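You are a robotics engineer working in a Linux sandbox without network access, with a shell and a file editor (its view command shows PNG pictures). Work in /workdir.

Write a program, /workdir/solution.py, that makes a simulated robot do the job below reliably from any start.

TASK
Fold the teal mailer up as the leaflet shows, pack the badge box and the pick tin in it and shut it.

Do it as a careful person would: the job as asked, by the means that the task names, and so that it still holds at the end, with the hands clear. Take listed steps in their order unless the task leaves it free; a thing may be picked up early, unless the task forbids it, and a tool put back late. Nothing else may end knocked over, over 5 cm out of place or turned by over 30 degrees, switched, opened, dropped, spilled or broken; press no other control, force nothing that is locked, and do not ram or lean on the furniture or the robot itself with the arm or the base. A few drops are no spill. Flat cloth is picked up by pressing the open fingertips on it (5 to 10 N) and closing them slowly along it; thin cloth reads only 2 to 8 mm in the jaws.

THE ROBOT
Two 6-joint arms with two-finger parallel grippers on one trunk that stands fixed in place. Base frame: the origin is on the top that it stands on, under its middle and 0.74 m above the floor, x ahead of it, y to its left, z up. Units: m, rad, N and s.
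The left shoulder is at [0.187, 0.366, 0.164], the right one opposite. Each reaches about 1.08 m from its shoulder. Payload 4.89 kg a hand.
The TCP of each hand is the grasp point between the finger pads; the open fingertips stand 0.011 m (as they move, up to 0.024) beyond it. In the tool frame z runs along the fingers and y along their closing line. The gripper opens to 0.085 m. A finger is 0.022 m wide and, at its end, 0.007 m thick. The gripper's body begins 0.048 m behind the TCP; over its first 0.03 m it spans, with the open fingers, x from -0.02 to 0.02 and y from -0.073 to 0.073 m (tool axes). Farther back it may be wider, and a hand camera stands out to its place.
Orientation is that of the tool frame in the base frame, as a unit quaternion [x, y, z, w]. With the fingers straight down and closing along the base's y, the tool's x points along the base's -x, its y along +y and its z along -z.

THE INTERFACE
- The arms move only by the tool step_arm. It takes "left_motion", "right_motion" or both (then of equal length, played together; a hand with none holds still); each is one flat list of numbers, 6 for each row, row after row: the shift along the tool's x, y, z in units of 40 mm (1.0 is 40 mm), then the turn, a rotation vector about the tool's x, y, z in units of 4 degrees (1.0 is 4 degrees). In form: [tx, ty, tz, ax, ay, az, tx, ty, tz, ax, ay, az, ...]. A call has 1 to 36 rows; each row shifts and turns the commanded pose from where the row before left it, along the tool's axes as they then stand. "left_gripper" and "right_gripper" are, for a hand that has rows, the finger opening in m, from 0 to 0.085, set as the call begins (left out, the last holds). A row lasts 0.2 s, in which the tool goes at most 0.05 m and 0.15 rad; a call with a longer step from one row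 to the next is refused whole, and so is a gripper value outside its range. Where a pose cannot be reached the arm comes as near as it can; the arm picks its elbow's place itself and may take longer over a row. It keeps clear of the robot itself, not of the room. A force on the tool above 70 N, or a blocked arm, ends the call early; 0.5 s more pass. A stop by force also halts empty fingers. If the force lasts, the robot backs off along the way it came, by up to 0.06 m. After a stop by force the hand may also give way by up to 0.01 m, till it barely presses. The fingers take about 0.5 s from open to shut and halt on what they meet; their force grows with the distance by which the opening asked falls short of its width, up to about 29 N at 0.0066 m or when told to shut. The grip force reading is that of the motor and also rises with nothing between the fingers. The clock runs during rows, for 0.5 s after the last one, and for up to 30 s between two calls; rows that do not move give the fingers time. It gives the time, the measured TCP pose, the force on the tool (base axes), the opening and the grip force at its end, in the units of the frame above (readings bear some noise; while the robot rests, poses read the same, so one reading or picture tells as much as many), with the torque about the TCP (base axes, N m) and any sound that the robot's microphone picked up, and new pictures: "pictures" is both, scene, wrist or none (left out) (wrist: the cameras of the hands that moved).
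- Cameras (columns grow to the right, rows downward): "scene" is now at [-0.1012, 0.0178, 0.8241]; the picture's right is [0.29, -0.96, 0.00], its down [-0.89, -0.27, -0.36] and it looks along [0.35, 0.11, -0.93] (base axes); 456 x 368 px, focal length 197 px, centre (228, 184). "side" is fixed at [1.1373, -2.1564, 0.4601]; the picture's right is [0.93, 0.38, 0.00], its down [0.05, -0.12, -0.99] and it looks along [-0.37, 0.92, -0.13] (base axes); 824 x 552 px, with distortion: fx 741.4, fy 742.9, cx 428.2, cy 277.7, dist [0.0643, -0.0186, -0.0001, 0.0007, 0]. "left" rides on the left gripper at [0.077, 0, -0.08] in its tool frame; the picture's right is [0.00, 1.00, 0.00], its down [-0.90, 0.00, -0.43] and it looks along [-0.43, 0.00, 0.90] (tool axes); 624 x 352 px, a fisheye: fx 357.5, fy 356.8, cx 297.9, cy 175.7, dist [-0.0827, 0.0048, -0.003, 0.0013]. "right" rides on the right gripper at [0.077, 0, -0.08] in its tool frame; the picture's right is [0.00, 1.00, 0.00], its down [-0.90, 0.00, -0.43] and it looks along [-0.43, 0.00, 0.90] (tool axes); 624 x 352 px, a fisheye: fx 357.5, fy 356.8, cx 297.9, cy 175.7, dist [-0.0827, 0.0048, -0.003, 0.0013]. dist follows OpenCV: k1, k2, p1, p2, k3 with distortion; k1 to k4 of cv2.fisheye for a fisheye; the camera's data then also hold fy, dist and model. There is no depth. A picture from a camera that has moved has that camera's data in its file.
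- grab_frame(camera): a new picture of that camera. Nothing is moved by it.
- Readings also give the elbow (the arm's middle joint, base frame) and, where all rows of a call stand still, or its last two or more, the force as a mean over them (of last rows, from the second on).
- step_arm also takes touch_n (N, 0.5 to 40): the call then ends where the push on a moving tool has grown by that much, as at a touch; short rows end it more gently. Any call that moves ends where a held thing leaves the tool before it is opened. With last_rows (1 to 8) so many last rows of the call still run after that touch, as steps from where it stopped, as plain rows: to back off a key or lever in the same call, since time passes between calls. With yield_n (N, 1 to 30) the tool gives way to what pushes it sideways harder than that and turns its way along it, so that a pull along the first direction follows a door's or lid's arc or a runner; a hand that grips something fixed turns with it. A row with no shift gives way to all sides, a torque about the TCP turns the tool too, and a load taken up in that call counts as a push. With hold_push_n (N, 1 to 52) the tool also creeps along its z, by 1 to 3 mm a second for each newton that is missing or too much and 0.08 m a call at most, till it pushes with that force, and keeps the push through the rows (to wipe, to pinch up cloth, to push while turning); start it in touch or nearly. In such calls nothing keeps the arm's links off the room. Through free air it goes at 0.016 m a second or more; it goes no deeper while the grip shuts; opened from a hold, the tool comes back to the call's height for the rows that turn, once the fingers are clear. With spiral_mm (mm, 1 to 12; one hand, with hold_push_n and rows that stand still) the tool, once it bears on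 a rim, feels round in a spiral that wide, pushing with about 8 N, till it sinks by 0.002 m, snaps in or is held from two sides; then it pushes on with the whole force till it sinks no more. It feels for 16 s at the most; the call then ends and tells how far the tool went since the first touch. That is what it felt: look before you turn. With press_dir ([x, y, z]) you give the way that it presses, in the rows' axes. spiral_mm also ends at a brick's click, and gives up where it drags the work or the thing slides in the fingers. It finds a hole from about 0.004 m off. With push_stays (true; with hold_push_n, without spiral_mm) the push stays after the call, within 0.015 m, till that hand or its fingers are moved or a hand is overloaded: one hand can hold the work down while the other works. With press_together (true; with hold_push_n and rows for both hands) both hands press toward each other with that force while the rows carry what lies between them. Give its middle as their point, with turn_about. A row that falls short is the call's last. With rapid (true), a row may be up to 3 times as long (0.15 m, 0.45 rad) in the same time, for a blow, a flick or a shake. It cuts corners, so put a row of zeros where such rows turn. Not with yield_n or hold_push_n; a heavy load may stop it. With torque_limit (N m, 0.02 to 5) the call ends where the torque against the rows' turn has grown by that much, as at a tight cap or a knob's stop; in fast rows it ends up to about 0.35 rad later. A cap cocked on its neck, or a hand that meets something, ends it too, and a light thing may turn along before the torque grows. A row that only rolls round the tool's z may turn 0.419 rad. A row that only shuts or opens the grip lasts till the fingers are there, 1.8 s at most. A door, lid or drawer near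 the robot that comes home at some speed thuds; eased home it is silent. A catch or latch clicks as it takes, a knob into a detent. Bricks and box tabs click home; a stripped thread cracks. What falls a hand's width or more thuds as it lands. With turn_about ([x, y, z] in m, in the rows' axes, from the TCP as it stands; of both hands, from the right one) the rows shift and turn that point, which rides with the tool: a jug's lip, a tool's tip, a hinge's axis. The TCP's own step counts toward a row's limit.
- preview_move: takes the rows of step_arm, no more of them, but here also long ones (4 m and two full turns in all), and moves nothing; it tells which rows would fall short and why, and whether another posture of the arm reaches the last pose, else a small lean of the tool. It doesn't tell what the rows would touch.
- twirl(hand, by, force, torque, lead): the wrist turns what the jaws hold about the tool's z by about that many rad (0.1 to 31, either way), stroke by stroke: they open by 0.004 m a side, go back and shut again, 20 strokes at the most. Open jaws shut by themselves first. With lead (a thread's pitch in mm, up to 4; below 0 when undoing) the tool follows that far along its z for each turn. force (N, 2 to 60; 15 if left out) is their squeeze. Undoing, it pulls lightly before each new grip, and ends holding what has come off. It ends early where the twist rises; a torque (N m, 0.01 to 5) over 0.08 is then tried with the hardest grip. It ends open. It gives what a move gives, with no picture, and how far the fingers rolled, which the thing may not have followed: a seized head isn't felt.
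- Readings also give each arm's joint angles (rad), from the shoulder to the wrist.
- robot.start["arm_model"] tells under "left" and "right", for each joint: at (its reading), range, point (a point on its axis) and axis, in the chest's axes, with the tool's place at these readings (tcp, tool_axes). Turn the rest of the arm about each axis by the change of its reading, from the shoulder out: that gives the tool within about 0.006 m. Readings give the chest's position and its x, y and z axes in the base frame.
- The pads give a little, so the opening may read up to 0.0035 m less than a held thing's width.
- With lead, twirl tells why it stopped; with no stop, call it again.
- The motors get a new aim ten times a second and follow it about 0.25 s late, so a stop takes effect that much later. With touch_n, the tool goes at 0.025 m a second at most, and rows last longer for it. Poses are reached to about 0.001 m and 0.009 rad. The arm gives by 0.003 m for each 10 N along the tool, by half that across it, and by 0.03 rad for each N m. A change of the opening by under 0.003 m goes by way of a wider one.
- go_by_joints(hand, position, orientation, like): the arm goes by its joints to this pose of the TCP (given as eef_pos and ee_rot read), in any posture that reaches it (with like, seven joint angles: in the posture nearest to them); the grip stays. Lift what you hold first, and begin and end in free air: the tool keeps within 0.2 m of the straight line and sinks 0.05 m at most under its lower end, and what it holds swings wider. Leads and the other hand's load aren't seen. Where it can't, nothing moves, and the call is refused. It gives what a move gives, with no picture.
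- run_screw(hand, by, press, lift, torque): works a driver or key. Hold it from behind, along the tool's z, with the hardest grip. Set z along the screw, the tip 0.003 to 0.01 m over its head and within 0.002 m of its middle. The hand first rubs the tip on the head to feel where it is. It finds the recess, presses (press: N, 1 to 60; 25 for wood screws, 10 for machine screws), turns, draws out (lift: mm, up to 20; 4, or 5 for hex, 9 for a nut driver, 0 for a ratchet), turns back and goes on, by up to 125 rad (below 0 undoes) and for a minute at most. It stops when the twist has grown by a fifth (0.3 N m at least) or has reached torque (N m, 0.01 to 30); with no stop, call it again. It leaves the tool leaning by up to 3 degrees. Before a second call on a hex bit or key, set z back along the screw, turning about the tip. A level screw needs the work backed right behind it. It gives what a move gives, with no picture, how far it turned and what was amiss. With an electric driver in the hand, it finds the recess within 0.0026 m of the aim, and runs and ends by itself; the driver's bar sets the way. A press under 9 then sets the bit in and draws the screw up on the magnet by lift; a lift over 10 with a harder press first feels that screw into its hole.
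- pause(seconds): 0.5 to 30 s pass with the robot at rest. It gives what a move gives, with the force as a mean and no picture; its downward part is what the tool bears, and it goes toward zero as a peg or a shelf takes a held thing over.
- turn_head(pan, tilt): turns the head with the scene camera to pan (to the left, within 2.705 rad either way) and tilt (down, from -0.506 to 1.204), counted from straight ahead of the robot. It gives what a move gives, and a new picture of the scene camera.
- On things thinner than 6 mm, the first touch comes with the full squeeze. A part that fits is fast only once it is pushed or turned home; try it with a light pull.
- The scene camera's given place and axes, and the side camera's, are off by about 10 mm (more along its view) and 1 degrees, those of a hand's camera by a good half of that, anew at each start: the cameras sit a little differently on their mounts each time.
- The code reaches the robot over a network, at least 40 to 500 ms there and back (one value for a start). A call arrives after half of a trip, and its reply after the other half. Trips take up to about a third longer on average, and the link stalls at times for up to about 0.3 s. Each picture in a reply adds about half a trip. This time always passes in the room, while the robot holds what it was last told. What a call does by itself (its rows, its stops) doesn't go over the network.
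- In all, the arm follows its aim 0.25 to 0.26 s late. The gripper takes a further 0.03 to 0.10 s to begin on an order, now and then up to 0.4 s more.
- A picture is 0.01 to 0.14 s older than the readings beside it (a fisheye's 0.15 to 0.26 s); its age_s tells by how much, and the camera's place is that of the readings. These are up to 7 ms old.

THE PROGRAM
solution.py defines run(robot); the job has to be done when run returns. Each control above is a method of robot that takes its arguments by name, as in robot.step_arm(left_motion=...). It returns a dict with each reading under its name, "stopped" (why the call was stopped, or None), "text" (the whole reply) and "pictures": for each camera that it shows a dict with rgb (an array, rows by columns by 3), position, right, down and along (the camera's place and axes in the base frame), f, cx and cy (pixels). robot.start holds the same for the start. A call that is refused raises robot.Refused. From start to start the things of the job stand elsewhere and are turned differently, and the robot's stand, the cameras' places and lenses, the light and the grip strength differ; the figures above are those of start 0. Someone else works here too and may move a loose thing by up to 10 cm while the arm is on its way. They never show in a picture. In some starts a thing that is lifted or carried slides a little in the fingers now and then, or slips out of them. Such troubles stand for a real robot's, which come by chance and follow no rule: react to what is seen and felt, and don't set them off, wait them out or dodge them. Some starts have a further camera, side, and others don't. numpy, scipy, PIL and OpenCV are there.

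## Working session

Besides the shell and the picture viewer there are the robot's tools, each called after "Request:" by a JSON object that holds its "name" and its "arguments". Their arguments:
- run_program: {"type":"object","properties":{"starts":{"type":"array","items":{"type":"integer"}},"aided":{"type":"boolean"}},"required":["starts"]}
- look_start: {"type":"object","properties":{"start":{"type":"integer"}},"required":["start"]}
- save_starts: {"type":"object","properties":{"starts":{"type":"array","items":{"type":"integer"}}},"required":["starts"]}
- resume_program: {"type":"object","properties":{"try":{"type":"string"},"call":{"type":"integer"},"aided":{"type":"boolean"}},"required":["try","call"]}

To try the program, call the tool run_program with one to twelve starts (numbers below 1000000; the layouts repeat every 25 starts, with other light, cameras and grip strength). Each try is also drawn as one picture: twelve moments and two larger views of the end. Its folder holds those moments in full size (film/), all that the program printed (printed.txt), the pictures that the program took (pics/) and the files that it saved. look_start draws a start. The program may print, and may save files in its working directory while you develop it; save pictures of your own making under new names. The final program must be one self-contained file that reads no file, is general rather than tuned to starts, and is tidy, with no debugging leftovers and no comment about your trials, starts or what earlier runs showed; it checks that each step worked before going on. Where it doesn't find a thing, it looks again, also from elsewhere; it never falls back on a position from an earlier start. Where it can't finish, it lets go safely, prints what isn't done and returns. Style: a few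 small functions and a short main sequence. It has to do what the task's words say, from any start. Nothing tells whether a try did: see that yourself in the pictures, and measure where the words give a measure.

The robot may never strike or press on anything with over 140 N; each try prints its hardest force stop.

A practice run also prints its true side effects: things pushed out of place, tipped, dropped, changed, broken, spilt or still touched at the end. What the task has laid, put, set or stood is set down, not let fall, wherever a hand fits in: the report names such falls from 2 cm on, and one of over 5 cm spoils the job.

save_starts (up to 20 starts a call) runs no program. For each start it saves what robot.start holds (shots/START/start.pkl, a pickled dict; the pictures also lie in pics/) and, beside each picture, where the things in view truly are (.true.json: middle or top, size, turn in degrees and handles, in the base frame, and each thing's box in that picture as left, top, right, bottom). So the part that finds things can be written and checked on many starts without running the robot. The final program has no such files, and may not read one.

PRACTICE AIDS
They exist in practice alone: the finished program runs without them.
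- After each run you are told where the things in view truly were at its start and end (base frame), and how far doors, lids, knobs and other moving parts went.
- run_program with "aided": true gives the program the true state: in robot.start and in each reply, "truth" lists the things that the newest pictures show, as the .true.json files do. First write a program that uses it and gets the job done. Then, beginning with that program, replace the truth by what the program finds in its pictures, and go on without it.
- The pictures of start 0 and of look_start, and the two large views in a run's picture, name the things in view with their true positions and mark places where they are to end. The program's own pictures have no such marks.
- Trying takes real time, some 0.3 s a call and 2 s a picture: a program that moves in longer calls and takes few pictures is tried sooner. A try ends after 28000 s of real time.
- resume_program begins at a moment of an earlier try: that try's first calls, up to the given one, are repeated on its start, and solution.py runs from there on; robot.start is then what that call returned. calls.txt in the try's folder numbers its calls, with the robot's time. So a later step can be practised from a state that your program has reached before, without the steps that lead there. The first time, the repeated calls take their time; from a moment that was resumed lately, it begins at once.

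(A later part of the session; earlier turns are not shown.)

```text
truly, at the start (base frame, m): teal mailer middle [0.165, -0.057, 0.002], turned 65.0 degrees; badge box middle [0.203, -0.327, 0.009], turned 0.0 degrees; teal mailer inside top [0.161, -0.055, 0.003], turned 65.0 degrees; pick tin middle [0.18, 0.351, 0.008], turned 78.0 degrees; teal mailer right front ear middle [0.281, 0.002, 0.002], turned to -0.0 degrees (shut 90.0, open 0.0); teal mailer right inner wall middle [0.241, 0.104, 0.002], turned to 0.0 degrees (shut 90.0, open 0.0); teal mailer right wall top middle [0.227, 0.075, 0.002], turned to 0.0 degrees (shut 90.0, open 0.0); teal mailer front wall middle [0.239, -0.092, 0.002], turned to 0.0 degrees (shut 90.0, open 0.0)
truly, at the end (base frame, m): teal mailer middle [0.219, 0.019, 0.002], turned 78.0 degrees; badge box middle [0.226, 0.018, 0.012], turned 78.0 degrees; teal mailer inside top [0.215, 0.02, 0.003], turned 78.0 degrees; pick tin middle [0.18, 0.351, 0.008], turned 78.0 degrees; teal mailer tuck flap middle [0.157, 0.032, 0.187], turned to 11.7 degrees (shut 90.0, open 0.0); teal mailer left lid wing middle [0.139, -0.06, 0.111], turned to 0.5 degrees (shut 90.0, open 0.0); teal mailer right lid wing middle [0.178, 0.123, 0.111], turned to 0.2 degrees (shut 90.0, open 0.0); teal mailer right wall top middle [0.236, 0.098, 0.061], turned to 83.8 degrees (shut 90.0, open 0.0); teal mailer left wall top middle [0.202, -0.059, 0.06], turned to 94.1 degrees (shut 90.0, open 0.0); teal mailer right front ear middle [0.267, 0.091, 0.031], turned to 89.4 degrees (shut 90.0, open 0.0); teal mailer left front ear middle [0.234, -0.066, 0.031], turned to 89.4 degrees (shut 90.0, open 0.0); teal mailer lid middle [0.158, 0.032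, 0.111], turned to -0.1 degrees (shut 90.0, open 0.0); teal mailer right outer wall middle [0.236, 0.101, 0.031], turned to 89.5 degrees (shut 90.0, open 0.0); teal mailer right inner wall middle [0.235, 0.094, 0.032], turned to 95.5 degrees (shut 90.0, open 0.0); teal mailer left outer wall middle [0.202, -0.063, 0.031], turned to 89.5 degrees (shut 90.0, open 0.0); teal mailer left inner wall middle [0.203, -0.056, 0.031], turned to 85.2 degrees (shut 90.0, open 0.0)
truly, parts that move: teal mailer right front ear turns from 90 (shut) to 0 (open) degrees: -0 at the start, -29 to 172 on the way, 89.4 at the end; teal mailer right inner wall turns from 90 (shut) to 0 (open) degrees: 0 at the start, 0 to 111 on the way, 95.5 at the end; teal mailer right wall top turns from 90 (shut) to 0 (open) degrees: 0 at the start, -0.4 to 88.5 on the way, 83.8 at the end; teal mailer front wall turns from 90 (shut) to 0 (open) degrees: 0 at the start, 0 to 148.9 on the way, 85.2 at the end; teal mailer right outer wall turns from 90 (shut) to 0 (open) degrees: -0 at the start, -0.4 to 90.6 on the way, 89.5 at the end; teal mailer right back ear turns from 90 (shut) to 0 (open) degrees: 0 at the start, -27.8 to 153.1 on the way, 89.4 at the end; teal mailer back wall turns from 90 (shut) to 0 (open) degrees: -0 at the start, -0.1 to 148.4 on the way, 85.1 at the end; teal mailer right lid wing turns from 90 (shut) to 0 (open) degrees: 0 at the start, 0 to 0.3 on the way, 0.2 at the end
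78 eB+ l26 -> 89% (19) err(-0.6 -0.7 -0.1) eB+=78
201 eF+ l13 -> 92% (8) err(-0.6 -0.5 -0.2) eF+88/92 eF+=88
224 slide l46 -> 95% () err(-0.9 0.0 -0.2) eF+88/92 (0.229 -0.012 61)
241 eF- r21 -> 95% (4) err(-1.2 -0.3 -0.3) tuck15/11 eF+88/92 -> 95% (12) err(-0.8 -0.3 -0.2) eF-89/83 eF-=89
267 slide l92 -> 95% () err(-0.3 0.7 -0.2) eF-89/83 eF+88/92 (0.221 0.016 123)
285 eB- r24 -> 91% (22) err(-0.1 0.7 -0.0) eF-88/76 eB-=78
306 wall- r16 -> 94% (97 2) err(-0.5 2.0 -0.2) eF+89/92 F=81 B=83 L-
360 slide l73 -> 94% () err(-1.5 1.3 -0.6) eF+87/92 (0.218 0.019 77)
378 wall+ l27 -> 93% (98 0) err(-1.5 0.6 -0.4) F=85 B=85 L+
427 pack badge l (0.201 -0.333 -180) to box -> 86% () err(-1.0 1.1 -0.3) packed 1 badge(1 -8 12 0 0) pick (317 108 8 0 0)
460 pack pick  r (0.171 0.356 79) to (0.180 0.230 21) [the pick tin is not where the hand can pick it up] -> 86% () err(-0.6 1.1 -0.3) packed 1 badge(1 -8 12 0 0) pick (317 108 8 0 0)
521 pack pick  r (0.180 0.351 78) to (0.240 0.240 109) [the pick tin is not where the hand can pick it up] -> 87% () err(-0.8 1.3 -0.3) packed 1 badge(1 -8 12 0 0) pick (317 108 8 0 0)
586 pack pick  r (0.180 0.350 78) to (0.190 0.220 18) [the pick tin is not where the hand can pick it up] -> 86% () err(-0.9 1.1 -0.3) packed 1 badge(1 -8 12 0 0) pick (317 108 8 0 0)
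652 pack pick  r (0.180 0.350 78) to (0.230 0.230 0) [the pick tin is not where the hand can pick it up] -> 86% () err(-0.7 1.4 -0.2) packed 1 badge(1 -8 12 0 0) pick (317 107 8 0 0)
718 pack pick  r (0.180 0.350 78) to (0.240 0.200 14) [the pick tin is not where the hand can pick it up] -> 85% () err(-0.8 1.3 -0.2) packed 1 badge(1 -8 12 0 0) pick (317 107 8 0 0)
785 pack pick  r (0.180 0.351 79) to (0.020 0.220 18) [the pick tin is not where the hand can pick it up] -> 86% () err(-1.0 1.2 -0.3) packed 1 badge(2 -8 12 0 0) pick (317 108 8 0 0)
850 pack pick  r (0.180 0.351 79) to (0.130 0.240 1) [the pick tin is not where the hand can pick it up] -> 85% () err(-0.6 1.0 -0.3) packed 1 badge(1 -8 12 0 0) pick (317 108 8 0 0)
917 pack pick  r (0.180 0.350 79) to (0.240 0.230 179) [the pick tin is not where the hand can pick it up] -> 85% () err(-1.1 1.0 -0.3) packed 1 badge(2 -8 12 0 0) pick (317 108 8 0 0)
985 pack pick  r (0.180 0.350 79) to (0.240 0.230 3) [the pick tin is not where the hand can pick it up] -> 86% () err(-1.1 1.2 -0.2) packed 1 badge(2 -8 12 0 0) pick (317 107 8 0 0)
Not done: pack and what follows.
[the step 'pack' does not succeed]
real 3488 sim 2631 calls 1049

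start 410: the program ran to its end; ended at 1238 s after 565 calls; force stops 0; side effects: none; picture: runs/082_start410/film.png
truly, at the start (base frame, m): teal mailer middle [0.193, -0.048, 0.002], turned 66.0 degrees; badge box middle [0.216, -0.325, 0.009], turned -43.0 degrees; teal mailer inside top [0.19, -0.047, 0.003], turned 66.0 degrees; pick tin middle [0.086, 0.295, 0.008], turned -57.0 degrees; teal mailer left front ear middle [0.226, -0.175, 0.002], turned to -0.0 degrees (shut 90.0, open 0.0); teal mailer front wall middle [0.268, -0.081, 0.002], turned to 0.0 degrees (shut 90.0, open 0.0)
truly, at the end (base frame, m): teal mailer middle [0.226, 0.006, 0.002], turned 83.0 degrees; badge box middle [0.232, 0.005, 0.012], turned -97.0 degrees; teal mailer inside top [0.222, 0.007, 0.003], turned 83.0 degrees; pick tin middle [0.086, 0.295, 0.008], turned -57.0 degrees; teal mailer tuck flap middle [0.163, 0.015, 0.187], turned to 11.4 degrees (shut 90.0, open 0.0); teal mailer right lid wing middle [0.176, 0.107, 0.111], turned to -1.0 degrees (shut 90.0, open 0.0)
truly, parts that move: teal mailer left front ear turns from 90 (shut) to 0 (open) degrees: -0 at the start, -20.3 to 157.6 on the way, 89.4 at the end; teal mailer front wall turns from 90 (shut) to 0 (open) degrees: 0 at the start, -0.7 to 145.5 on the way, 85.6 at the end; teal mailer right front ear turns from 90 (shut) to 0 (open) degrees: -0 at the start, -20.3 to 166.6 on the way, 89.4 at the end; teal mailer right wall top turns from 90 (shut) to 0 (open) degrees: 0 at the start, 0 to 94.5 on the way, 92.4 at the end; teal mailer right inner wall turns from 90 (shut) to 0 (open) degrees: 0 at the start, 0 to 108.8 on the way, 86.9 at the end; teal mailer right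 outer wall turns from 90 (shut) to 0 (open) degrees: -0 at the start, -28.7 to 90.6 on the way, 89.5 at the end; teal mailer right back ear turns from 90 (shut) to 0 (open) degrees: 0 at the start, -28.8 to 157.8 on the way, 89.4 at the end; teal mailer back wall turns from 90 (shut) to 0 (open) degrees: -0 at the start, -0.1 to 148.8 on the way, 85.6 at the end
survey 10 (0.200 -0.053 67) err(-1.5 -8.2 1.2) leaflet (-0.248 0.025 85) badge(0.225 -0.325 135) pick (0.089 0.283 124) pan (-170 170) (-170 170) | cal 8 err(-0.7 -1.0 0.2) (98 98 97 95 99 97 98 99)
52 slide l44 -> 99% () err(0.8 -0.9 0.3) (0.191 -0.093 11)
68 tuck l18 -> 98% (60) err(-0.1 -1.1 0.2) tuck=44
101 B l17 -> 96% (0) err(0.0 -0.9 0.2) B=87 tuck=12 eB+=-13 eB-=-14
131 F r31 -> 76% (88) err(0.5 1.2 1.2) o+0/-12 F=84 eF+=-9 eF-=-7
166 eB+ l38 -> 92% (21) err(-1.4 -0.7 0.5) o+0/-5 eB+=81
190 eF+ l17 -> 93% (10) err(-1.7 -0.6 0.3) o+0/-5 eF+=85
211 slide l59 -> 97% () err(-2.3 0.1 0.3) (0.218 -0.011 59)
228 eF- r17 -> 96% (6) err(-2.1 0.1 0.1) eF-=81
249 slide l91 -> 94% () err(-2.8 0.7 0.2) (0.215 0.014 125)
267 eB- r26 -> 93% (21) err(-2.5 1.0 0.4) eB-=80
287 wall- r16 -> 91% (95 1) err(-2.9 1.6 -0.1) F=82 B=84 L-
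341 slide l89 -> 94% () err(-3.1 0.7 -0.2) (0.227 0.007 80)
359 wall+ l25 -> 93% (12 15 20) err(-0.6 0.2 0.1) i+67/45 t+58/55 F=83 B=85 eF+=86 eB+=81 o+=52 t+=58 i+=67
407 wall+ l22 -> 95% (13 17 34) err(-0.8 0.6 0.3) i+67/58 t+45/55 F=84 B=85 eF+=86 eB+=81 o+=52 t+=45 i+=67
447 wall+ l20 -> 97% (103 0) err(-1.4 0.3 0.2) F=85 B=85 L+
484 pack badge l (0.244 -0.337 83) to box -> 88% () err(-1.4 0.4 -0.0) packed 1 badge(1 -7 12 0 0) pick (270 175 8 40 0)
522 ? pick  l (0.089 0.283 124) to (0.200 0.320 150) [the pick tin is not where the hand can pick it up] packed 1 badge(1 -7 12 0 0) pick (270 175 8 40 0)
Not done: wing+, wing- and what follows.
[the pick tin cannot be found]
real 1951 sim 1237 calls 565

start 511: the program ran to its end; ended at 1577 s after 761 calls; force stops 1, the hardest at 70 N; side effects: none; picture: runs/082_start511/film.png
truly, at the start (base frame, m): teal mailer middle [0.058, -0.15, 0.002], turned -83.0 degrees; badge box middle [0.173, 0.27, 0.009], turned -43.0 degrees; teal mailer inside top [0.062, -0.15, 0.003], turned -83.0 degrees; pick tin middle [0.253, -0.602, 0.008], turned -99.0 degrees; leaflet middle [0.55, -0.146, 0.133], turned -96.0 degrees; teal mailer tuck flap middle [0.296, -0.122, 0.002], turned to -0.0 degrees (shut 90.0, open 0.0); teal mailer left lid wing middle [0.209, -0.038, 0.002], turned to 0.0 degrees (shut 90.0, open 0.0); teal mailer lid middle [0.219, -0.131, 0.002], turned to -0.0 degrees (shut 90.0, open 0.0); teal mailer right lid wing middle [0.231, -0.224, 0.002], turned to 0.0 degrees (shut 90.0, open 0.0); blue dish towel middle [0.586, 0.285, 0.019]; pink record cloth middle [0.634, -0.545, 0.015]; teal mailer left back ear middle [0.126, -0.039, 0.002], turned to 0.0 degrees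 (shut 90.0, open 0.0); teal mailer back wall middle [0.14, -0.141, 0.002], turned to -0.0 degrees (shut 90.0, open 0.0)
truly, at the end (base frame, m): teal mailer middle [0.292, -0.109, 0.002], turned 99.0 degrees; badge box middle [0.298, -0.103, 0.012], turned 99.0 degrees; teal mailer inside top [0.288, -0.11, 0.003], turned 99.0 degrees; pick tin middle [0.298, -0.108, 0.028], turned -81.0 degrees; teal mailer tuck flap middle [0.243, -0.117, 0.183], turned to 37.3 degrees (shut 90.0, open 0.0); teal mailer left lid wing middle [0.264, -0.184, 0.113], turned to 97.4 degrees (shut 90.0, open 0.0); teal mailer right lid wing middle [0.242, -0.047, 0.113], turned to 97.8 degrees (shut 90.0, open 0.0); leaflet middle [0.55, -0.146, 0.133], turned -96.0 degrees; teal mailer left wall top middle [0.305, -0.188, 0.06], turned to 93.8 degrees (shut 90.0, open 0.0); teal mailer right wall top middle [0.28, -0.03, 0.06], turned to 93.7 degrees (shut 90.0, open 0.0); teal mailer lid middle [0.232, -0.118, 0.111], turned to 0.8 degrees (shut 90.0, open 0.0); teal mailer left front ear middle [0.336, -0.183, 0.032], turned to 89.4 degrees (shut 90.0, open 0.0); teal mailer right front ear middle [0.311, -0.025, 0.032], turned to 89.4 degrees (shut 90.0, open 0.0); teal mailer left outer wall middle [0.305, -0.191, 0.031], turned to 89.5 degrees (shut 90.0, open 0.0); teal mailer left inner wall middle [0.304, -0.184, 0.031], turned to 85.5 degrees (shut 90.0, open 0.0); teal mailer right outer wall middle [0.279, -0.026, 0.031], turned to 89.5 degrees (shut 90.0, open 0.0)
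truly, parts that move: teal mailer tuck flap turns from 90 (shut) to 0 (open) degrees: -0 at the start, -0.1 to 96.2 on the way, 37.3 at the end; teal mailer left lid wing turns from 90 (shut) to 0 (open) degrees: 0 at the start, 0 to 164.1 on the way, 97.4 at the end; teal mailer lid turns from 90 (shut) to 0 (open) degrees: -0 at the start, -5.9 to 4.7 on the way, 0.8 at the end; teal mailer right lid wing turns from 90 (shut) to 0 (open) degrees: 0 at the start, 0 to 165.2 on the way, 97.8 at the end; teal mailer left back ear turns from 90 (shut) to 0 (open) degrees: 0 at the start, -29 to 154.6 on the way, 89.4 at the end; teal mailer back wall turns from 90 (shut) to 0 (open) degrees: -0 at the start, -0.2 to 148.8 on the way, 85.2 at the end; teal mailer right back ear turns from 90 (shut) to 0 (open) degrees: 0 at the start, -29 to 152.6 on the way, 89.4 at the end; teal mailer right outer wall turns from 90 (shut) to 0 (open) degrees: -0 at the start, -0.8 to 90.5 on the way, 89.5 at the end
survey 10 (0.065 -0.146 -82) err(-3.3 7.1 0.8) leaflet (0.552 -0.147 -96) badge(0.173 0.268 135) pick (0.255 -0.595 90) pan (-170 170) (-170 170) | cal 8 err(0.3 0.2 -0.1) (99 98 95 97 99 99 98 98)
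53 slide r5 -> 98% () err(-0.1 -0.4 -0.1) (0.169 -0.159 -18)
72 tuck l55 -> 99% (64) err(0.0 -0.7 0.0) tuck=47
109 slide l44 -> 98% () err(-0.4 -0.6 -0.3) (0.211 -0.106 6)
130 B l27 -> 97% (0) err(0.2 -0.5 0.1) B=87 tuck=12 eB+=-14 eB-=-14
161 F r30 -> 87% (54) err(0.5 -0.4 0.3) F=86 eF+=-11 eF-=-8
197 eB+ l17 -> 87% (20) err(-0.2 -0.4 0.1) eB+=78
221 eF+ l13 -> 95% (13) err(-0.2 -0.5 -0.1) eF+=89
245 slide l45 -> 97% () err(0.0 0.8 -0.0) (0.282 -0.043 58)
261 eF- r22 -> 96% (5) err(0.2 0.5 0.2) eF-80/84 eF-=80
282 slide l111 -> 97% () err(0.3 0.5 0.0) eF-80/84 (0.284 -0.146 118)
299 eB- r19 [the right hand stopped: stopped in row 20 (left hand): the force on the tool passed its limit at 70 N (the rea] -> 95% (19) err(0.2 0.6 0.1) eF-80/84 eB-=62
321 eB- r39 -> 95% (24) err(0.5 0.7 0.2) eB-=78
343 wall- r16 -> 96% (98 2) err(0.6 1.1 -0.1) F=81 B=83 L-
397 slide l55 -> 96% () err(0.2 1.0 -0.2) (0.287 -0.103 100)
416 wall+ l22 -> 91% (6 15 31) err(0.2 1.4 0.1) F=83 B=84 eF+=86 eB+=80 o+=52 t+=55 i+=48
465 wall+ l22 -> 95% (102 0) err(-0.3 0.9 0.0) F=85 B=84 L+
504 pack badge r (0.173 0.268 135) to box -> 87% () err(0.1 0.8 -0.0) packed 1 badge(4 -8 12 -0 0) pick (-483 123 8 -19 0)
537 pack pick  r (0.254 -0.600 82) to box -> 87% () err(0.2 0.9 -0.1) packed 2 badge(5 -8 12 -0 0) pick (1 -6 28 -0 0)
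566 w+ l60 -> 87% (31) err(0.3 0.8 -0.1) w+=97
590 w- r18 -> 85% (28) err(-0.5 1.0 -0.1) w-=98
613 bend r52 -> 84% (25) err(-0.5 1.1 -0.1) tuck=35
639 bend r48 -> 83% (25) err(-0.3 0.8 0.1) tuck=36
665 bend r48 -> 84% (26) err(-0.1 1.3 -0.1) tuck=37
689 bend r48 -> 84% (26) err(-0.2 1.6 0.2) tuck=36
713 bend r48 -> 83% (25) err(0.0 1.0 0.1) tuck=37
736 bend r48 -> 85% (25) err(-0.1 1.1 -0.0) tuck=37
Not done: bend and what follows.
[the step 'bend' does not succeed]
real 2428 sim 1577 calls 761

start 617: the program ran to its end; ended at 2712 s after 1149 calls; force stops 1, the hardest at 70 N; side effects: none; picture: runs/082_start617/film.png
truly, at the start (base frame, m): teal mailer middle [0.173, -0.079, 0.002], turned 118.0 degrees; badge box middle [0.2, -0.362, 0.009], turned 32.0 degrees; teal mailer inside top [0.17, -0.081, 0.003], turned 118.0 degrees; pick tin middle [0.116, 0.282, 0.008], turned -173.0 degrees
truly, at the end (base frame, m): teal mailer middle [0.233, -0.061, 0.002], turned 100.0 degrees; badge box middle [0.2, -0.362, 0.009], turned 32.0 degrees; teal mailer inside top [0.229, -0.061, 0.003], turned 100.0 degrees; pick tin middle [0.116, 0.282, 0.008], turned -173.0 degrees; teal mailer tuck flap middle [0.171, -0.072, 0.187], turned to 12.1 degrees (shut 90.0, open 0.0); teal mailer left lid wing middle [0.188, -0.164, 0.111], turned to 0.4 degrees (shut 90.0, open 0.0); teal mailer right lid wing middle [0.156, 0.021, 0.111], turned to 0.3 degrees (shut 90.0, open 0.0); teal mailer left wall top middle [0.247, -0.14, 0.061], turned to 89.9 degrees (shut 90.0, open 0.0); teal mailer right wall top middle [0.219, 0.018, 0.06], turned to 91.9 degrees (shut 90.0, open 0.0); teal mailer left front ear middle [0.279, -0.134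, 0.032], turned to 89.4 degrees (shut 90.0, open 0.0); teal mailer lid middle [0.172, -0.071, 0.111], turned to 0.5 degrees (shut 90.0, open 0.0); teal mailer left outer wall middle [0.248, -0.143, 0.031], turned to 89.5 degrees (shut 90.0, open 0.0); teal mailer left inner wall middle [0.246, -0.136, 0.032], turned to 89.5 degrees (shut 90.0, open 0.0); teal mailer right outer wall middle [0.219, 0.022, 0.031], turned to 89.5 degrees (shut 90.0, open 0.0); teal mailer right inner wall middle [0.22, 0.015, 0.031], turned to 87.4 degrees (shut 90.0, open 0.0); teal mailer front wall middle [0.288, -0.051, 0.031], turned to 84.7 degrees (shut 90.0, open 0.0)
truly, parts that move: teal mailer front wall turns from 90 (shut) to 0 (open) degrees: 0 at the start, 0 to 148.2 on the way, 84.7 at the end; teal mailer left front ear turns from 90 (shut) to 0 (open) degrees: -0 at the start, -27.4 to 159 on the way, 89.4 at the end; teal mailer left outer wall turns from 90 (shut) to 0 (open) degrees: -0 at the start, -0 to 90.3 on the way, 89.5 at the end; teal mailer left wall top turns from 90 (shut) to 0 (open) degrees: 0 at the start, -0.1 to 93.2 on the way, 89.9 at the end; teal mailer right front ear turns from 90 (shut) to 0 (open) degrees: -0 at the start, -27.4 to 158.7 on the way, 89.4 at the end; teal mailer left inner wall turns from 90 (shut) to 0 (open) degrees: 0 at the start, 0 to 90 on the way, 89.5 at the end; teal mailer back wall turns from 90 (shut) to 0 (open) degrees: -0 at the start, -0.2 to 148.7 on the way, 84.7 at the end; teal mailer right outer wall turns from 90 (shut) to 0 (open) degrees: -0 at the start, -0.2 to 90.5 on the way, 89.5 at the end
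ssed its limit at 70 N (the rea] -> 96% (7) err(0.3 0.0 -0.0) eF+=32
228 eF+ l25 -> 95% (9) err(-0.1 -0.1 -0.2) eF+80/84 eF+=80
252 eF- r14 -> 95% (5) err(0.4 -0.7 0.0) eF+81/84 eF-81/84 eF-=81
276 slide l103 -> 96% () err(0.6 0.3 0.1) eF-81/84 (0.239 -0.089 65)
294 eB+ l27 -> 95% (22) err(0.7 0.3 -0.0) eB+=79
315 wall+ l15 -> 93% (94 2) err(0.5 0.8 0.2) eF-80/84 F=82 B=83 L+
372 slide l73 -> 93% () err(0.3 0.7 0.1) eF-80/84 (0.232 -0.061 101)
388 wall- r26 -> 94% (99 0) err(0.9 0.9 0.0) F=82 B=85 L-
437 pack badge l (0.198 -0.359 30) to (0.020 -0.150 75) [the badge box is not where the hand can pick it up] -> 94% () err(0.8 1.2 0.1) packed 0 badge(-291 84 9 -68 0) pick (357 55 8 87 0)
507 pack badge l (0.200 -0.361 32) to (0.000 -0.230 53) [the badge box is not where the hand can pick it up] -> 94% () err(0.9 1.1 0.0) packed 0 badge(-292 84 9 -68 0) pick (357 55 8 87 0)
579 pack badge l (0.200 -0.361 32) to (0.090 -0.150 30) [the badge box is not where the hand can pick it up] -> 93% () err(0.8 1.1 0.0) packed 0 badge(-292 83 9 -68 0) pick (357 55 8 87 0)
651 pack badge l (0.200 -0.361 32) to (0.010 -0.210 169) [the badge box is not where the hand can pick it up] -> 93% () err(1.0 1.0 0.0) packed 0 badge(-292 84 9 -68 0) pick (357 55 8 87 0)
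721 pack badge l (0.200 -0.361 32) to (0.010 -0.230 38) [the badge box is not where the hand can pick it up] -> 94% () err(1.0 1.3 0.0) packed 0 badge(-292 84 9 -68 0) pick (357 55 8 87 0)
791 pack badge l (0.200 -0.361 32) to (0.100 -0.150 54) [the badge box is not where the hand can pick it up] -> 93% () err(1.0 1.2 0.0) packed 0 badge(-292 84 9 -68 0) pick (357 55 8 87 0)
862 pack badge l (0.200 -0.361 32) to (0.020 -0.230 54) [the badge box is not where the hand can pick it up] -> 94% () err(1.1 1.1 -0.1) packed 0 badge(-292 83 9 -68 0) pick (357 56 8 87 0)
934 pack badge l (0.200 -0.360 31) to (0.010 -0.230 35) [the badge box is not where the hand can pick it up] -> 93% () err(1.0 1.1 0.0) packed 0 badge(-292 84 9 -68 0) pick (357 55 8 87 0)
1005 pack badge l (0.200 -0.361 32) to (0.020 -0.230 161) [the badge box is not where the hand can pick it up] -> 93% () err(0.9 1.1 -0.0) packed 0 badge(-292 83 9 -68 0) pick (357 56 8 87 0)
1077 pack badge l (0.200 -0.360 31) to (0.100 -0.150 48) [the badge box is not where the hand can pick it up] -> 93% () err(1.0 1.1 0.0) packed 0 badge(-292 84 9 -68 0) pick (357 55 8 87 0)
Not done: pack and what follows.
[the step 'pack' does not succeed]
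real 3481 sim 2711 calls 1149

start 718: the program ran to its end; ended at 1519 s after 795 calls; force stops 0; side effects: pick tin was dropped, not set down; pick tin was let fall 9 cm into its place; picture: runs/082_start718/film.png
truly, at the start (base frame, m): teal mailer middle [0.111, -0.192, 0.002], turned -118.0 degrees; badge box middle [0.196, 0.214, 0.009], turned 76.0 degrees; teal mailer inside top [0.115, -0.194, 0.003], turned -118.0 degrees; pick tin middle [0.258, -0.559, 0.008], turned 63.0 degrees; leaflet middle [0.563, -0.179, 0.133], turned -83.0 degrees; teal mailer left lid wing middle [0.299, -0.186, 0.002], turned to 0.0 degrees (shut 90.0, open 0.0); teal mailer left back ear middle [0.231, -0.139, 0.002], turned to 0.0 degrees (shut 90.0, open 0.0); teal mailer left inner wall middle [0.195, -0.035, 0.002], turned to 0.0 degrees (shut 90.0, open 0.0); teal mailer left wall top middle [0.18, -0.063, 0.002], turned to 0.0 degrees (shut 90.0, open 0.0); teal mailer left outer wall middle [0.164, -0.092, 0.002], turned to -0.0 degrees (shut 90.0, open 0.0); teal mailer lid middle [0.254, -0.268, 0.002], turned to -0.0 degrees (shut 90.0, open 0.0); teal mailer tuck flap middle [0.322, -0.304, 0.002], turned to -0.0 degrees (shut 90.0, open 0.0); teal mailer back wall middle [0.184, -0.23, 0.002], turned to -0.0 degrees (shut 90.0, open 0.0); teal mailer left front ear middle [0.088, -0.063, 0.002], turned to -0.0 degrees (shut 90.0, open 0.0)
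truly, at the end (base frame, m): teal mailer middle [0.321, 0.053, 0.002], turned -136.0 degrees; badge box middle [0.317, 0.059, 0.012], turned 43.0 degrees; teal mailer inside top [0.324, 0.05, 0.003], turned -136.0 degrees; pick tin middle [0.313, 0.076, 0.028], turned 55.0 degrees; teal mailer tuck flap middle [0.356, 0.016, 0.184], turned to 34.2 degrees (shut 90.0, open 0.0); teal mailer left lid wing middle [0.399, 0.073, 0.113], turned to 94.4 degrees (shut 90.0, open 0.0); teal mailer right lid wing middle [0.297, -0.024, 0.113], turned to 93.2 degrees (shut 90.0, open 0.0); teal mailer left wall top middle [0.379, 0.108, 0.06], turned to 94.1 degrees (shut 90.0, open 0.0); teal mailer lid middle [0.363, 0.009, 0.111], turned to 1.4 degrees (shut 90.0, open 0.0); teal mailer left front ear middle [0.357, 0.131, 0.031], turned to 89.4 degrees (shut 90.0, open 0.0); teal mailer right wall top middle [0.263, -0.002, 0.06], turned to 93.5 degrees (shut 90.0, open 0.0); teal mailer left outer wall middle [0.382, 0.111, 0.031], turned to 89.5 degrees (shut 90.0, open 0.0); teal mailer left inner wall middle [0.377, 0.106, 0.031], turned to 85.2 degrees (shut 90.0, open 0.0); teal mailer front wall middle [0.283, 0.093, 0.031], turned to 85.3 degrees (shut 90.0, open 0.0); teal mailer left back ear middle [0.401, 0.085, 0.032], turned to 89.4 degrees (shut 90.0, open 0.0); teal mailer right front ear middle [0.241, 0.021, 0.031], turned to 89.4 degrees (shut 90.0, open 0.0)
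truly, parts that move: teal mailer left lid wing turns from 90 (shut) to 0 (open) degrees: 0 at the start, 0 to 159.8 on the way, 94.4 at the end; teal mailer left back ear turns from 90 (shut) to 0 (open) degrees: 0 at the start, -28.1 to 158.1 on the way, 89.4 at the end; teal mailer left inner wall turns from 90 (shut) to 0 (open) degrees: 0 at the start, 0 to 111.1 on the way, 85.2 at the end; teal mailer left wall top turns from 90 (shut) to 0 (open) degrees: 0 at the start, 0 to 95.7 on the way, 94.1 at the end; teal mailer left outer wall turns from 90 (shut) to 0 (open) degrees: -0 at the start, -0.1 to 90.5 on the way, 89.5 at the end; teal mailer lid turns from 90 (shut) to 0 (open) degrees: -0 at the start, -4.9 to 5.1 on the way, 1.4 at the end; teal mailer tuck flap turns from 90 (shut) to 0 (open) degrees: -0 at the start, -0 to 100 on the way, 34.2 at the end; teal mailer back wall turns from 90 (shut) to 0 (open) degrees: -0 at the start, -0.2 to 148.6 on the way, 85 at the end
survey 10 (0.110 -0.197 -118) err(4.8 0.9 -0.1) leaflet (0.565 -0.178 -85) badge(0.203 0.226 76) pick (0.251 -0.558 63) pan (-170 170) (-170 170) | cal 8 err(-0.3 -1.1 -0.1) (99 98 98 96 97 99 99 98)
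55 slide l21 -> 98% () err(0.2 -0.8 -0.1) (0.168 -0.089 -151)
75 tuck r51 -> 97% (64) err(0.4 -0.9 0.0) tuck=45
112 B l25 -> 96% (0) err(0.4 -1.1 -0.2) B=86 tuck=12 eB+=-13 eB-=-14
145 F l32 -> 88% (45) err(0.7 -0.5 -0.0) F=86 eF+=-10 eF-=-10
185 eB- l29 -> 88% (20) err(0.7 -1.1 -0.1) eB-=80
207 eF- l33 -> 93% (7) err(1.1 -0.6 0.1) eF-=86
230 slide l41 MOVED? err(12.4 -0.3 -2.6) [the mailer has been moved] -> 94% () err(0.8 -0.7 -0.2) (0.178 -0.083 -148)
244 slide l47 -> 91% () err(0.3 -0.4 -0.1) (0.234 -0.057 -137)
261 eF+ r17 -> 91% (7) err(0.3 -0.5 -0.1) eF+=81
285 slide l53 -> 92% () err(-0.4 -0.3 -0.3) eF+79/84 (0.312 0.048 -87)
303 eB+ r5 -> 93% (23) err(-1.1 -0.4 -0.2) eF+79/66 eB+80/84 eB+=80
326 wall+ r3 -> 90% (10 9 34) err(-0.3 -0.1 -0.3) eF+80/84 F=81 B=82 eF+=80 eB+=81 o+=53 t+=43 i+=61
383 wall+ r7 -> 92% (97 2) err(-0.4 0.7 0.1) F=84 B=84 L+
429 slide r102 -> 90% () err(0.2 -0.3 -0.0) (0.315 0.049 -134)
447 wall- l23 -> 90% (91 0) err(0.3 0.7 -0.3) F82/85 F=82 B=84 L-
496 pack badge r (0.196 0.215 76) to box -> 85% () err(0.1 0.0 -0.1) F82/85 packed 1 badge(-1 -7 12 0 0) pick (467 391 8 18 0)
526 pack pick  r (0.257 -0.541 62) to (0.360 -0.600 82) [the arms did not get to their places] -> 86% () err(0.3 0.0 -0.0) F82/85 packed 1 badge(-1 -7 12 0 0) pick (482 410 8 -63 0)
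565 pack pick  r (0.261 -0.582 162) to box [the pick tin has slipped out of the fingers] -> 84% () err(0.3 -0.2 -0.2) F82/85 packed 2 badge(-1 -8 12 0 0) pick (-11 -22 28 11 0)
595 w+ r54 -> 82% (31) err(0.0 0.2 -0.1) F82/85 w+=93
616 w- l30 -> 82% (37) err(-0.1 -0.8 -0.3) F82/85 w-=95
641 bend l23 -> 74% (26) err(0.4 -0.3 0.0) tuck31/35 F82/85 tuck=31
666 bend l16 -> 79% (27) err(0.0 -0.1 0.3) F82/85 tuck=32
692 bend l18 -> 78% (27) err(-0.5 -0.2 0.1) F82/85 tuck=31
717 bend l17 -> 74% (26) err(0.3 -0.2 0.2) F82/85 tuck=32
744 bend l16 -> 80% (26) err(-0.3 -0.8 -0.0) F82/85 tuck=32
771 bend l17 -> 77% (26) err(0.1 0.1 -0.3) F82/85 tuck=35
Not done: bend and what follows.
[the step 'bend' does not succeed]
real 2426 sim 1519 calls 795

start 819: the program ran to its end; ended at 1727 s after 668 calls; force stops 0; side effects: none; picture: runs/082_start819/film.png
truly, at the start (base frame, m): teal mailer middle [0.465, -0.003, 0.002], turned 73.0 degrees; badge box middle [0.287, -0.214, 0.009], turned 129.0 degrees; teal mailer inside top [0.462, -0.002, 0.003], turned 73.0 degrees; pick tin middle [0.616, 0.456, 0.008], turned -43.0 degrees; teal mailer right inner wall middle [0.518, 0.167, 0.002], turned to 0.0 degrees (shut 90.0, open 0.0); teal mailer right wall top middle [0.508, 0.136, 0.002], turned to 0.0 degrees (shut 90.0, open 0.0); teal mailer right outer wall middle [0.499, 0.105, 0.002], turned to -0.0 degrees (shut 90.0, open 0.0); teal mailer left front ear middle [0.512, -0.125, 0.002], turned to 0.0 degrees (shut 90.0, open 0.0); teal mailer right front ear middle [0.573, 0.072, 0.002], turned to 0.0 degrees (shut 90.0, open 0.0); teal mailer right back ear middle [0.419, 0.119, 0.002], turned to 0.0 degrees (shut 90.0, open 0.0);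 teal mailer front wall middle [0.544, -0.027, 0.002], turned to 0.0 degrees (shut 90.0, open 0.0); teal mailer left outer wall middle [0.432, -0.111, 0.002], turned to -0.0 degrees (shut 90.0, open 0.0); teal mailer left wall top middle [0.423, -0.143, 0.002], turned to 0.0 degrees (shut 90.0, open 0.0); teal mailer left inner wall middle [0.413, -0.173, 0.002], turned to 0.0 degrees (shut 90.0, open 0.0); teal mailer right lid wing middle [0.337, 0.134, 0.002], turned to 0.0 degrees (shut 90.0, open 0.0); teal mailer left back ear middle [0.358, -0.078, 0.002], turned to 0.0 degrees (shut 90.0, open 0.0)
truly, at the end (base frame, m): teal mailer middle [0.39, -0.01, 0.002], turned 82.0 degrees; badge box middle [0.398, -0.009, 0.012], turned 82.0 degrees; teal mailer inside top [0.386, -0.01, 0.003], turned 82.0 degrees; pick tin middle [0.616, 0.456, 0.008], turned -43.0 degrees; teal mailer tuck flap middle [0.328, -0.002, 0.187], turned to 10.4 degrees (shut 90.0, open 0.0); teal mailer right lid wing middle [0.341, 0.09, 0.111], turned to 0.1 degrees (shut 90.0, open 0.0); teal mailer left lid wing middle [0.317, -0.095, 0.111], turned to 0.3 degrees (shut 90.0, open 0.0); teal mailer right wall top middle [0.401, 0.069, 0.061], turned to 90.4 degrees (shut 90.0, open 0.0); teal mailer left wall top middle [0.38, -0.09, 0.06], turned to 93.7 degrees (shut 90.0, open 0.0); teal mailer right front ear middle [0.432, 0.065, 0.031], turned to 89.4 degrees (shut 90.0, open 0.0); teal mailer lid middle [0.329, -0.002, 0.111], turned to 0.3 degrees (shut 90.0, open 0.0); teal mailer left front ear middle [0.411, -0.094, 0.031], turned to 89.4 degrees (shut 90.0, open 0.0); teal mailer right outer wall middle [0.401, 0.072, 0.031], turned to 89.5 degrees (shut 90.0, open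 0.0); teal mailer right inner wall middle [0.4, 0.065, 0.032], turned to 88.9 degrees (shut 90.0, open 0.0); teal mailer left outer wall middle [0.379, -0.093, 0.031], turned to 89.5 degrees (shut 90.0, open 0.0); teal mailer left inner wall middle [0.38, -0.086, 0.031], turned to 85.6 degrees (shut 90.0, open 0.0)
truly, parts that move: teal mailer right inner wall turns from 90 (shut) to 0 (open) degrees: 0 at the start, 0 to 110.2 on the way, 88.9 at the end; teal mailer right wall top turns from 90 (shut) to 0 (open) degrees: 0 at the start, -0.4 to 92.6 on the way, 90.4 at the end; teal mailer right outer wall turns from 90 (shut) to 0 (open) degrees: -0 at the start, -1.2 to 90.1 on the way, 89.5 at the end; teal mailer left front ear turns from 90 (shut) to 0 (open) degrees: 0 at the start, -27.9 to 165 on the way, 89.4 at the end; teal mailer right front ear turns from 90 (shut) to 0 (open) degrees: 0 at the start, -27.9 to 161.7 on the way, 89.4 at the end; teal mailer right back ear turns from 90 (shut) to 0 (open) degrees: 0 at the start, -28.3 to 153.1 on the way, 89.4 at the end; teal mailer front wall turns from 90 (shut) to 0 (open) degrees: 0 at the start, 0 to 148.7 on the way, 86.4 at the end; teal mailer left outer wall turns from 90 (shut) to 0 (open) degrees: -0 at the start, -0.5 to 90.5 on the way, 89.5 at the end

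146 F r27 -> 96% (91) err(1.1 0.1 -0.1) F=86 eF+=-12 eF-=-10
183 eB- r35 -> 91% (19) err(1.3 -0.8 -0.2) eB-=79
202 eF+ l18 -> 91% (16) err(0.6 0.3 -0.2) eF+83/86 eF+=83
224 eF- r30 -> 90% (10) err(1.3 -0.1 -0.0) eB-78/82 eF-=90
246 slide l34 -> 95% () err(1.0 0.2 0.3) (0.487 -0.019 83)
264 eB+ l7 -> 92% (15) err(0.7 -0.1 -0.0) eB+=79
287 wall- r16 -> 93% (91 3) err(0.6 0.8 -0.4) eF+77/81 F=84 B=84 L-
337 slide l47 -> 94% () err(0.6 0.5 -0.4) eF+77/81 (0.431 -0.030 97)
355 wall+ l14 -> 94% (101 0) err(0.5 0.4 -0.3) F=85 B=85 L+
403 pack badge l (0.287 -0.213 129) to box -> 87% () err(0.3 0.4 -0.4) packed 1 badge(2 -7 12 -0 0) pick (461 -241 8 40 0)
434 slide l75 -> 86% () err(0.6 0.3 -0.4) (0.390 -0.010 82)
451 pack pick  r (0.617 0.450 138) to (0.550 0.320 139) [the pick tin is not where the hand can pick it up] -> 85% () err(0.7 0.6 -0.4) packed 1 badge(2 -8 12 -0 0) pick (492 -160 8 55 0)
475 pack pick  r (0.616 0.449 139) to (0.530 0.340 135) [the pick tin is not where the hand can pick it up] -> 86% () err(0.4 0.4 -0.4) packed 1 badge(2 -8 12 -0 0) pick (493 -159 8 55 0)
499 pack pick  r (0.617 0.449 139) to (0.540 0.320 115) [the pick tin is not where the hand can pick it up] -> 86% () err(0.4 0.5 -0.4) packed 1 badge(2 -8 12 -0 0) pick (493 -160 8 55 0)
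523 pack pick  r (0.617 0.450 138) to (0.520 0.350 118) [the pick tin is not where the hand can pick it up] -> 85% () err(0.4 0.4 -0.4) packed 1 badge(2 -8 12 -0 0) pick (493 -160 8 55 0)
546 pack pick  r (0.617 0.450 138) to (0.560 0.310 95) [the pick tin is not where the hand can pick it up] -> 85% () err(0.6 0.6 -0.4) packed 1 badge(2 -8 12 -0 0) pick (493 -160 8 55 0)
570 pack pick  r (0.615 0.449 141) to (0.540 0.300 74) [the pick tin is not where the hand can pick it up] -> 85% () err(0.5 0.4 -0.4) packed 1 badge(2 -8 12 -0 0) pick (493 -160 8 55 0)
595 pack pick  r (0.616 0.449 139) to (0.610 0.280 133) [the pick tin is not where the hand can pick it up] -> 85% () err(0.5 0.0 -0.5) packed 1 badge(2 -8 12 0 0) pick (493 -159 8 55 0)
620 pack pick  r (0.617 0.450 138) to (0.590 0.300 72) [the pick tin is not where the hand can pick it up] -> 85% () err(0.6 0.4 -0.4) packed 1 badge(2 -8 12 -0 0) pick (493 -159 8 55 0)
645 pack pick  r (0.616 0.450 139) to (0.510 0.350 90) [the pick tin is not where the hand can pick it up] -> 85% () err(0.4 0.3 -0.4) packed 1 badge(2 -8 12 0 0) pick (493 -159 8 55 0)
Not done: pack and what follows.
[the step 'pack' does not succeed]
real 2305 sim 1726 calls 668

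start 920: the program ran to its end; ended at 1502 s after 620 calls; force stops 0; side effects: none; picture: runs/082_start920/film.png
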